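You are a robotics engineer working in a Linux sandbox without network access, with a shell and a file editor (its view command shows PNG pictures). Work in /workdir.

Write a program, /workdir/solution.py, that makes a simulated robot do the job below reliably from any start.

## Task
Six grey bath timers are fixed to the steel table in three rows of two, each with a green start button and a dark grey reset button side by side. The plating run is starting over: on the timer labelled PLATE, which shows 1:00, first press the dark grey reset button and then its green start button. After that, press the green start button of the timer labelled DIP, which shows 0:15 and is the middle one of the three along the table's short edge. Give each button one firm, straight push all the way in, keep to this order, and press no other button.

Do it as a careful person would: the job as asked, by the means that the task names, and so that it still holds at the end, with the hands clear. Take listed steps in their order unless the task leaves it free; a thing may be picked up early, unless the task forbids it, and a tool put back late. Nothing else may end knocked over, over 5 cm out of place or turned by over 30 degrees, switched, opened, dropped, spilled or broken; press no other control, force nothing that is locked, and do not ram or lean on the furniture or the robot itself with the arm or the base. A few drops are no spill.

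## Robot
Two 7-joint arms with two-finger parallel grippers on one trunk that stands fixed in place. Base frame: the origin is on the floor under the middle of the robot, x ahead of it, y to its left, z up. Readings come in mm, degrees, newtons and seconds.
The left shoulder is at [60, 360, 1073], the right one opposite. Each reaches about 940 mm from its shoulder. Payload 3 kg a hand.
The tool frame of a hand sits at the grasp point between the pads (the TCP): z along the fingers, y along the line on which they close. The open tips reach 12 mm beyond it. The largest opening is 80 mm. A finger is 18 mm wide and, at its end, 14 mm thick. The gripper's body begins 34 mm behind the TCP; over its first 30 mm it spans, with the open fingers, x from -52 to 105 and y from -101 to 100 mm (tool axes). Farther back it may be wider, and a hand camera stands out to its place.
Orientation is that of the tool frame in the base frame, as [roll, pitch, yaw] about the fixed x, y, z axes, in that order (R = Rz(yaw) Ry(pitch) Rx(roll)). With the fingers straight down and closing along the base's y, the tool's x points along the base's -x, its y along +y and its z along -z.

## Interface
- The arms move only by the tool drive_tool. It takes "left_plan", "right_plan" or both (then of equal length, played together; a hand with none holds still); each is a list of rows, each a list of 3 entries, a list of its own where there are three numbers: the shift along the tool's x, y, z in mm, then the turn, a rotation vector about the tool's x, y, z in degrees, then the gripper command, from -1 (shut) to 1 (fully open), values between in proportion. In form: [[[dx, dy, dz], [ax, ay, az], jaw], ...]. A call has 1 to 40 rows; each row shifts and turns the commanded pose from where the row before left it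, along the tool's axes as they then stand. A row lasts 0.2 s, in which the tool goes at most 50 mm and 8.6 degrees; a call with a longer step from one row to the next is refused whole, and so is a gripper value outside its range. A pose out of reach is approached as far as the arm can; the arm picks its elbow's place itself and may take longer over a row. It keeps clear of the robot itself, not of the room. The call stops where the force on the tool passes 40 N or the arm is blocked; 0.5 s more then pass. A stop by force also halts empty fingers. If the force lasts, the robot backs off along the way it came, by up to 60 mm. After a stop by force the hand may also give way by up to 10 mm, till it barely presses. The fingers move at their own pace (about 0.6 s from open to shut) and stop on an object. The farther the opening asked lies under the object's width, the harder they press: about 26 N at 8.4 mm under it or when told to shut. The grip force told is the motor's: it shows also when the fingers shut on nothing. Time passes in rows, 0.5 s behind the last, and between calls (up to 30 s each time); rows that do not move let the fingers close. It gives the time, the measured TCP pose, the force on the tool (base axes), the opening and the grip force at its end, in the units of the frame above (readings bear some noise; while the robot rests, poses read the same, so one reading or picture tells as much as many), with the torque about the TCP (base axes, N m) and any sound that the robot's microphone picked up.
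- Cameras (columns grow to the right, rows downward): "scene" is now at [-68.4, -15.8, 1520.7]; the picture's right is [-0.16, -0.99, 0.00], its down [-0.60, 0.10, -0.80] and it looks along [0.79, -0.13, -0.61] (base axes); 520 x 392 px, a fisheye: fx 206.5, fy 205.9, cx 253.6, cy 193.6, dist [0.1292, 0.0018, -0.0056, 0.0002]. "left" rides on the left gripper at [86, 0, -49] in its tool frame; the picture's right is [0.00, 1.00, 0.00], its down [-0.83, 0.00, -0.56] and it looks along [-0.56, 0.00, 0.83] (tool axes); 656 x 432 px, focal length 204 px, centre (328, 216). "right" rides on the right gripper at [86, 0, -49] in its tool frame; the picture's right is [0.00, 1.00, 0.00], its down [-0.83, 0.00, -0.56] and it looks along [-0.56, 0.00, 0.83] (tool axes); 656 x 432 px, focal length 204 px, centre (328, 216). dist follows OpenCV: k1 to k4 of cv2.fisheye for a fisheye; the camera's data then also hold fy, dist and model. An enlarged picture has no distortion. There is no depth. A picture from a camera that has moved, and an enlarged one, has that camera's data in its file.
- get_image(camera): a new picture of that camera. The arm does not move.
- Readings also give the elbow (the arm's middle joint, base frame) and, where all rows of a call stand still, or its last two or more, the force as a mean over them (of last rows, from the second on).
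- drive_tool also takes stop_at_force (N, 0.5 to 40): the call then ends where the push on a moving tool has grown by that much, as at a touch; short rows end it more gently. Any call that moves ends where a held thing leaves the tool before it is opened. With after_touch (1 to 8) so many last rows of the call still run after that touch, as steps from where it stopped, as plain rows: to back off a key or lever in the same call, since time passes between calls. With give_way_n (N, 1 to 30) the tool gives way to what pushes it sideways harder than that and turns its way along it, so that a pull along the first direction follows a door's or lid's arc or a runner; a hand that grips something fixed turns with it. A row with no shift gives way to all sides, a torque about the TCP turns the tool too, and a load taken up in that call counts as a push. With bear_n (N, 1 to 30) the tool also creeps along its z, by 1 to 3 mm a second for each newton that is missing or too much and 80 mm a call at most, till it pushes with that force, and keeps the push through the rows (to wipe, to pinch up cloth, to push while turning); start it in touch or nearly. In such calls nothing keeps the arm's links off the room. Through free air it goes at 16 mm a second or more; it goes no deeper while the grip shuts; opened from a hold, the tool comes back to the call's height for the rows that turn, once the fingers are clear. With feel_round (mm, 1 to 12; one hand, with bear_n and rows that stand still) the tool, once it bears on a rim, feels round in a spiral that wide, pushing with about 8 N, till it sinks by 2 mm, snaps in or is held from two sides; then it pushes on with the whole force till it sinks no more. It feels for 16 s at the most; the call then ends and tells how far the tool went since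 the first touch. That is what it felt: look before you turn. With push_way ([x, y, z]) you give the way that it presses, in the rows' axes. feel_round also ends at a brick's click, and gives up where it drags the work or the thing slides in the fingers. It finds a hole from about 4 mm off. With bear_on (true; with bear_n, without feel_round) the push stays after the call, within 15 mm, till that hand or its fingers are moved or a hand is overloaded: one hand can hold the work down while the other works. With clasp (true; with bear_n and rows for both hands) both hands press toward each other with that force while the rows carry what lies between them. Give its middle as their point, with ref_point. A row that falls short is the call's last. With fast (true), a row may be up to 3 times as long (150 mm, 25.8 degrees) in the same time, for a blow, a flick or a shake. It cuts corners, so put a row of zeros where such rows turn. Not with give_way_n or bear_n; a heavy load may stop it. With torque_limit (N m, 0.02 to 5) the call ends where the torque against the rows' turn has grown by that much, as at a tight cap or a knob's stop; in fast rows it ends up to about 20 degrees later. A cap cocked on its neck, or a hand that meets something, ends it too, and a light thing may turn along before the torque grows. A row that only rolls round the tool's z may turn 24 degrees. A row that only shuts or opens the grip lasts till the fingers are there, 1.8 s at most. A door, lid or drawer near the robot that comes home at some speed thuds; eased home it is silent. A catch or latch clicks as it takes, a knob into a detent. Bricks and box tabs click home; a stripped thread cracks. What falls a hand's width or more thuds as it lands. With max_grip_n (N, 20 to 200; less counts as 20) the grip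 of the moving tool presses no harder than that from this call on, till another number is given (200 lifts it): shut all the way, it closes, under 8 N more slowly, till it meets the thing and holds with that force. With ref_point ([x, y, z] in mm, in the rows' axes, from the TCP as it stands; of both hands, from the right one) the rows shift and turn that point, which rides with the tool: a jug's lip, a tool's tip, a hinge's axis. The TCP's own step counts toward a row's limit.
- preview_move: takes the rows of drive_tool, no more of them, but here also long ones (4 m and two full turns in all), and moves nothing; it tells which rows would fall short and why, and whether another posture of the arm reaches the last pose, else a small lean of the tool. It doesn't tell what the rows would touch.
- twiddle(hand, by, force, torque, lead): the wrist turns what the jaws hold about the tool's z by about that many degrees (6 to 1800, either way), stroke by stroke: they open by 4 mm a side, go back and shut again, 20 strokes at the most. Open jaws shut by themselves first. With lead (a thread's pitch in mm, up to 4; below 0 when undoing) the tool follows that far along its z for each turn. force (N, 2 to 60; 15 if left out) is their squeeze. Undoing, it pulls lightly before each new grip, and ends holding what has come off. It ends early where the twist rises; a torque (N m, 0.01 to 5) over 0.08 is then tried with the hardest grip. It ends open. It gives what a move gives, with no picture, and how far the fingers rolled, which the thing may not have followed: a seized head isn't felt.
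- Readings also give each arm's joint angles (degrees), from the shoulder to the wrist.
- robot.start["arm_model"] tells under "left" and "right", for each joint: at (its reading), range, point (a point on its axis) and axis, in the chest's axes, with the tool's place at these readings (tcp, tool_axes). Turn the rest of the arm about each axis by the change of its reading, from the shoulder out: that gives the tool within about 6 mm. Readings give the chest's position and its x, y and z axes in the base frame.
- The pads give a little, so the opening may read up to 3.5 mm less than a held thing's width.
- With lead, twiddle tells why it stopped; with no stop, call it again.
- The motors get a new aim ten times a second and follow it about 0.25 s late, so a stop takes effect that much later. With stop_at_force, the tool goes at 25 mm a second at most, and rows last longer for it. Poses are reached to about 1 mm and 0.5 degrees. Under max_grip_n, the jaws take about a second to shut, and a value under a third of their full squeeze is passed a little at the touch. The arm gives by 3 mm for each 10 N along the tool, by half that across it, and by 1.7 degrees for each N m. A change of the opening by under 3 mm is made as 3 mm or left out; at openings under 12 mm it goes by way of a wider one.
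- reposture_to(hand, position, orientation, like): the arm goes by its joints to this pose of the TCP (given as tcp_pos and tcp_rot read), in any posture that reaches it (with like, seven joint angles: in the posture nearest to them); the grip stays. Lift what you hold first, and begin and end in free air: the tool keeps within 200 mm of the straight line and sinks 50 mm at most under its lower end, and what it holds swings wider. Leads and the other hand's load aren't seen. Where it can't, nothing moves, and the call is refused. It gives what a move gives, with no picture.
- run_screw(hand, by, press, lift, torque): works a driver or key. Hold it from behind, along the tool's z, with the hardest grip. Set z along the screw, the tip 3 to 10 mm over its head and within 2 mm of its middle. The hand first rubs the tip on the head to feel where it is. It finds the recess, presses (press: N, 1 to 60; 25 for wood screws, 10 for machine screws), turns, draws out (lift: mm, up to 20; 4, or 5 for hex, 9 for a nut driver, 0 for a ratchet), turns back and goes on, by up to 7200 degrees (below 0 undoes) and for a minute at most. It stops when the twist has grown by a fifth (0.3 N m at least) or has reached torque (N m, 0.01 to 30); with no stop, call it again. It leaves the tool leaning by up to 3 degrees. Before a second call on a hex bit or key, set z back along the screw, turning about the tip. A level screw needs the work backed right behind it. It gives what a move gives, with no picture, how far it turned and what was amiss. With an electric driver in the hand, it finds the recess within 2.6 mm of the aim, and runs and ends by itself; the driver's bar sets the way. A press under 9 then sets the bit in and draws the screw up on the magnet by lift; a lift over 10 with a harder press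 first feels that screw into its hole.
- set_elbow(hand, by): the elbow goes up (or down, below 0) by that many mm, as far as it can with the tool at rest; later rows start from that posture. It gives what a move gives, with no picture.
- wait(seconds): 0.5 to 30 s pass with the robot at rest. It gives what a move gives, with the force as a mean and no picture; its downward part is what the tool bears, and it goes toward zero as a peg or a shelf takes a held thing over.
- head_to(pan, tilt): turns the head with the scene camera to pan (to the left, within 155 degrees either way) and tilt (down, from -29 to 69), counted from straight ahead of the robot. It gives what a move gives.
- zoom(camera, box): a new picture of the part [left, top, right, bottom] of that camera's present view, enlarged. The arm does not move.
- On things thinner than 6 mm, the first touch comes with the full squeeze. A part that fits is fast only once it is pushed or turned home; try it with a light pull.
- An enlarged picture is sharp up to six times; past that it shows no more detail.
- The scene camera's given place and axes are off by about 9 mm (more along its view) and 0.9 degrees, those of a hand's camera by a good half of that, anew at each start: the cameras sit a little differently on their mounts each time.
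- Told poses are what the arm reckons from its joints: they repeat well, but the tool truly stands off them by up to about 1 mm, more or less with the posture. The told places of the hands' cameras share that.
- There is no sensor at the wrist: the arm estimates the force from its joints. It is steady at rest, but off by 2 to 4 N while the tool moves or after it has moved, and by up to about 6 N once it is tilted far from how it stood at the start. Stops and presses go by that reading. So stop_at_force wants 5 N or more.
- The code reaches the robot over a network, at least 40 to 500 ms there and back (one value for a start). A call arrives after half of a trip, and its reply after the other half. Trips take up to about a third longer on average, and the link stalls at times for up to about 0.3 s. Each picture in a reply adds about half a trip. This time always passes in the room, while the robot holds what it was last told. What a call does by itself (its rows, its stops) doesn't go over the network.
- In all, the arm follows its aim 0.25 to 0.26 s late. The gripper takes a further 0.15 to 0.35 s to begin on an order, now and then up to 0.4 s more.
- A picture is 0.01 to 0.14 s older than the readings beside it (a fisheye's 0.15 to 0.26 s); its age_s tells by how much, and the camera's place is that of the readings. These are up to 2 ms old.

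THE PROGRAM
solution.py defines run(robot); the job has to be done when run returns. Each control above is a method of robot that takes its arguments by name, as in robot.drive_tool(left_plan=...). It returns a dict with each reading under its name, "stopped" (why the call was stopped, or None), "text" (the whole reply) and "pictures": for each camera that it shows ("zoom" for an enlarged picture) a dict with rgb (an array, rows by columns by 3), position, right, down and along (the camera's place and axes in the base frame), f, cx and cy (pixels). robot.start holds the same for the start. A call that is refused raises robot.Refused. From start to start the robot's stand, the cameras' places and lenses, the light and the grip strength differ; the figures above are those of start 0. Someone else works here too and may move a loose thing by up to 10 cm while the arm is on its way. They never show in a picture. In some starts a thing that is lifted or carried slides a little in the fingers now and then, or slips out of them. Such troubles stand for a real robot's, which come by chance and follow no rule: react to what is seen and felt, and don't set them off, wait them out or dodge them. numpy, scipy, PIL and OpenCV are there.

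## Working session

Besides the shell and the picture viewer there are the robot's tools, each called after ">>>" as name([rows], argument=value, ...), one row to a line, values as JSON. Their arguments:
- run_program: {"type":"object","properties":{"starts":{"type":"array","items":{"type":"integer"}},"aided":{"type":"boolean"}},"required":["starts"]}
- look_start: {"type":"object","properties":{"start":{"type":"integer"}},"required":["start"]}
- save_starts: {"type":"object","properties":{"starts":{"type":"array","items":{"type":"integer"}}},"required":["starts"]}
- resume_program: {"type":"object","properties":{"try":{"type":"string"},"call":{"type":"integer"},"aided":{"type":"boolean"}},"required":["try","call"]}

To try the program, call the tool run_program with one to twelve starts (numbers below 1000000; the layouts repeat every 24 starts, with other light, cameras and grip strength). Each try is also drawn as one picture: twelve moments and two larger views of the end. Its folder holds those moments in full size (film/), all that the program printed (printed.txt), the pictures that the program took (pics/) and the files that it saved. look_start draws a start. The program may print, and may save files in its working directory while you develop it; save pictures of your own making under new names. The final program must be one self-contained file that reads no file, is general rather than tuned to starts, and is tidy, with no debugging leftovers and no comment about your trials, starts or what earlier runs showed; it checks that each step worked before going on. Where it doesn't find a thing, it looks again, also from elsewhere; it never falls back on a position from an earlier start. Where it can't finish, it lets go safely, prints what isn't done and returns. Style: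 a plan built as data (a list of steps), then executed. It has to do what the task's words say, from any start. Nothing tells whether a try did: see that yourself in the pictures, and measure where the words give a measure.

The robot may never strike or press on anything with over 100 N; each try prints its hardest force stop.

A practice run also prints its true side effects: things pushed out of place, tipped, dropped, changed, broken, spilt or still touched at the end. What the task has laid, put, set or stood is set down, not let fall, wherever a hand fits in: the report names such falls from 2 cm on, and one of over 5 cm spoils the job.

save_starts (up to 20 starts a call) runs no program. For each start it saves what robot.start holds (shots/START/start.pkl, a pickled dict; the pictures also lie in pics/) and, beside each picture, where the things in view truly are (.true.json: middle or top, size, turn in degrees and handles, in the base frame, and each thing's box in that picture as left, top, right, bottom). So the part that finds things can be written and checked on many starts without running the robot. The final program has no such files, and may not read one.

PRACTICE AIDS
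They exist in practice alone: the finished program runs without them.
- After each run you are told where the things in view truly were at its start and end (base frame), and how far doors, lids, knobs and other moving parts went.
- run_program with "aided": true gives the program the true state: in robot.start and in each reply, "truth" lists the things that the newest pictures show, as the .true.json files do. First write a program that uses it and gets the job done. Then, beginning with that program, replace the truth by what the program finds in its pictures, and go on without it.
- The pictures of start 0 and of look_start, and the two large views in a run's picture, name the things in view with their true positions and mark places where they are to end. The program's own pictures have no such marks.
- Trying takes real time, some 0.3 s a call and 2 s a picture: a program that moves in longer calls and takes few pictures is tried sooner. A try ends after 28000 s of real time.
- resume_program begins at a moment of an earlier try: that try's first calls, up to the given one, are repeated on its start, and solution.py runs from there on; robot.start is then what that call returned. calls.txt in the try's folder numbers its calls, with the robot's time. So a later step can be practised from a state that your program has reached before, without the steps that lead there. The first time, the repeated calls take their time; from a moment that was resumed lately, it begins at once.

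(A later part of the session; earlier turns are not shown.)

View /workdir/dev/a.png

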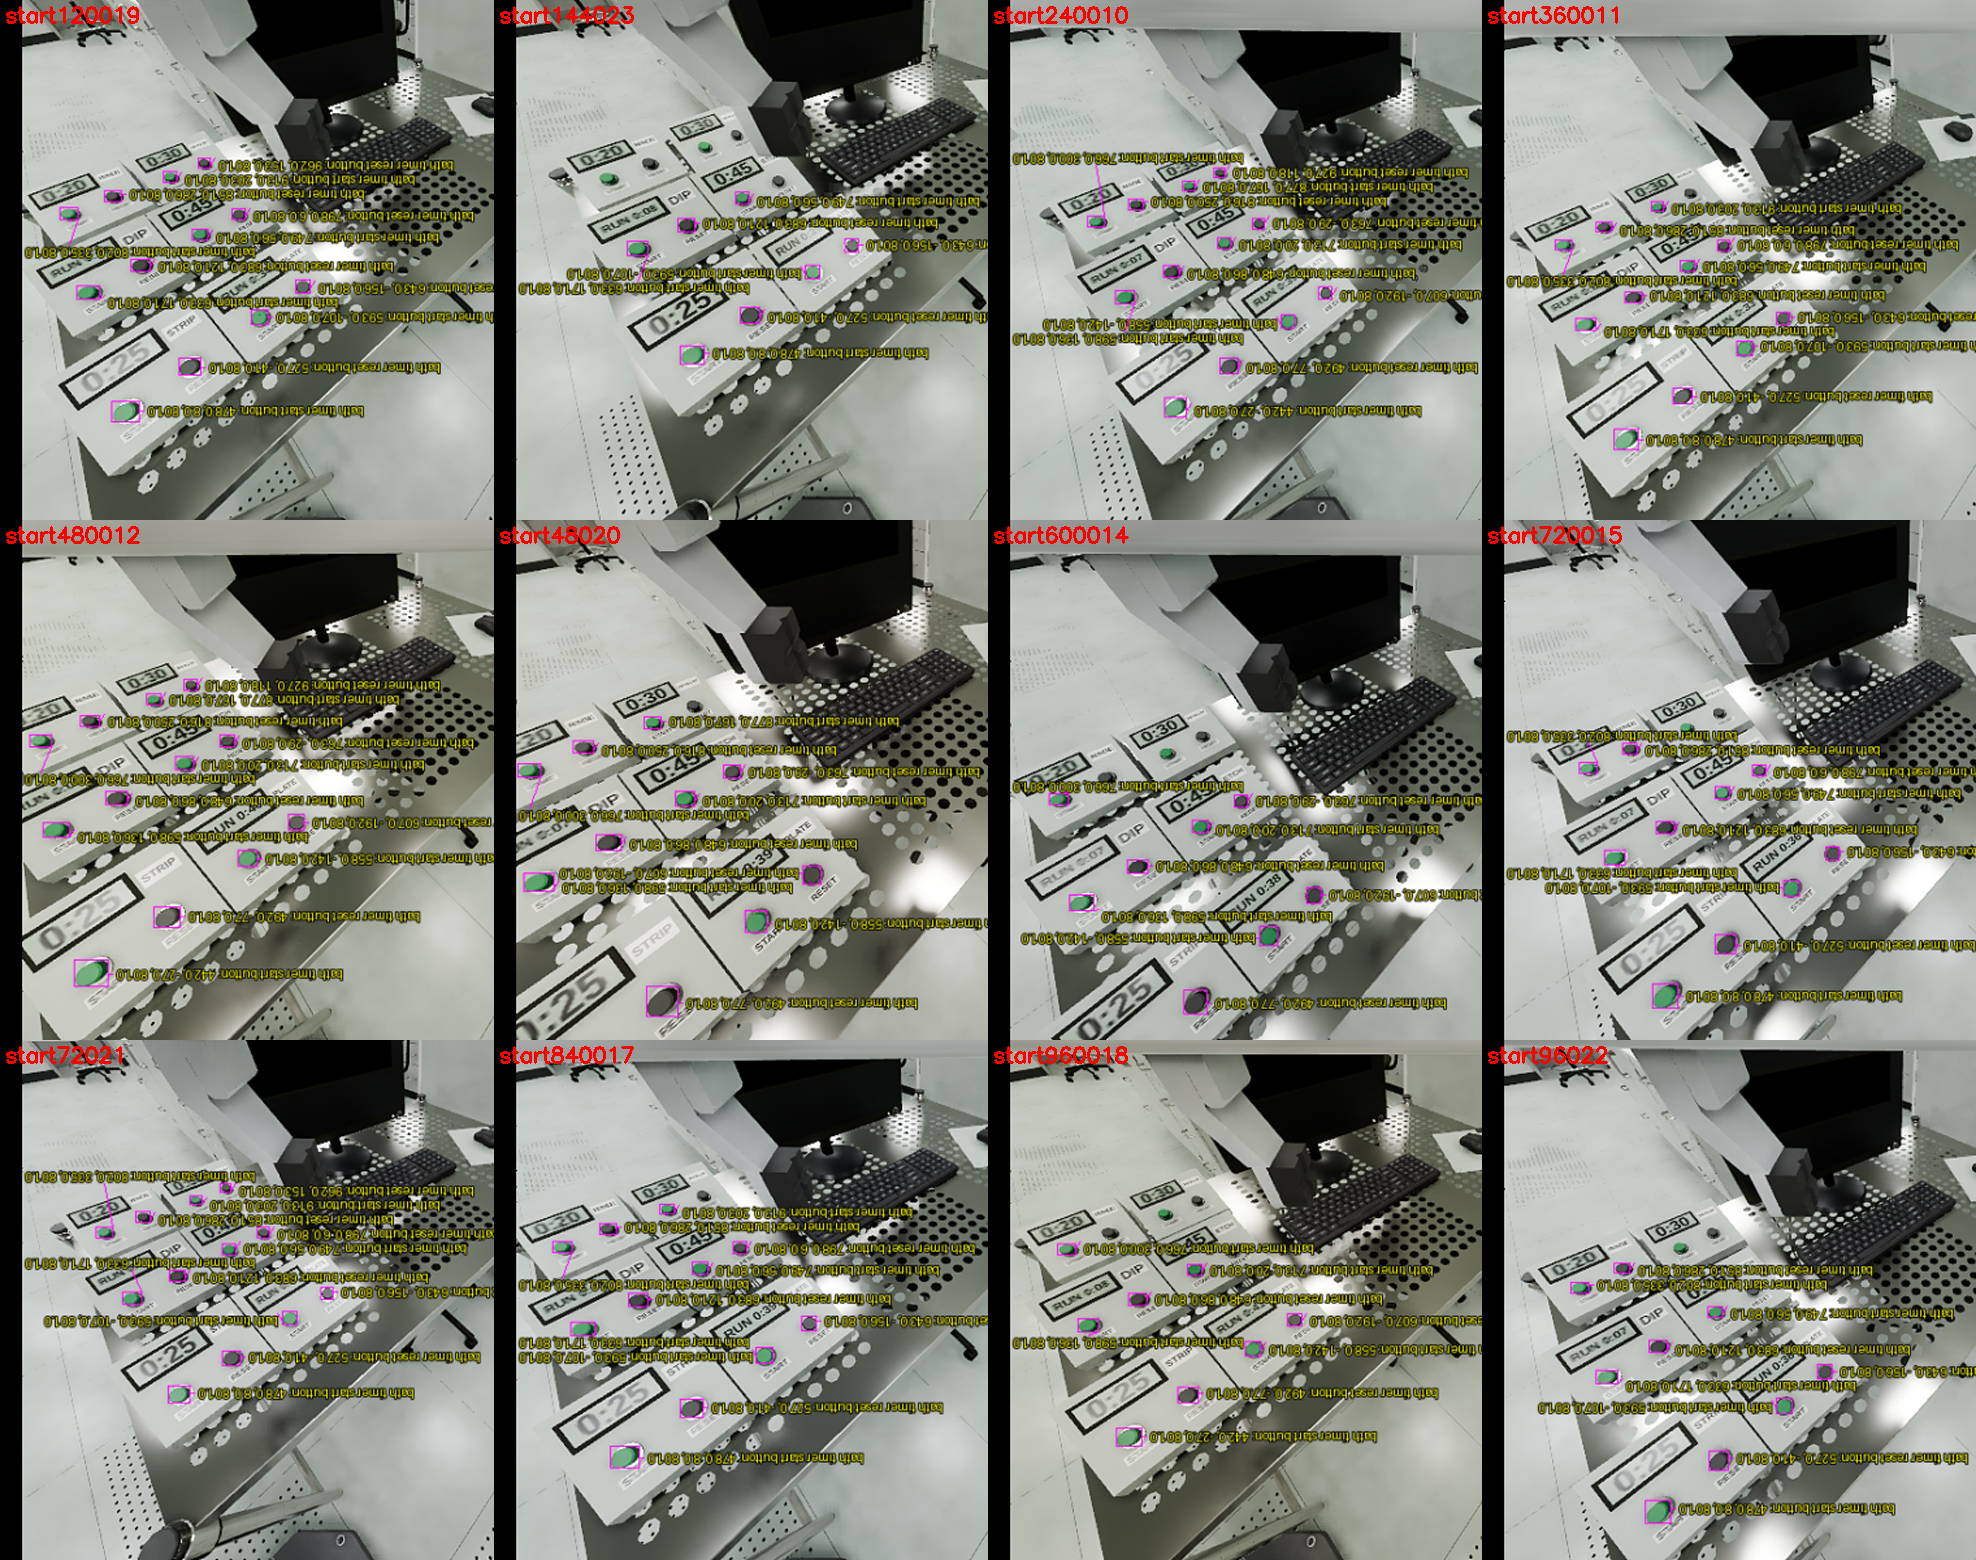

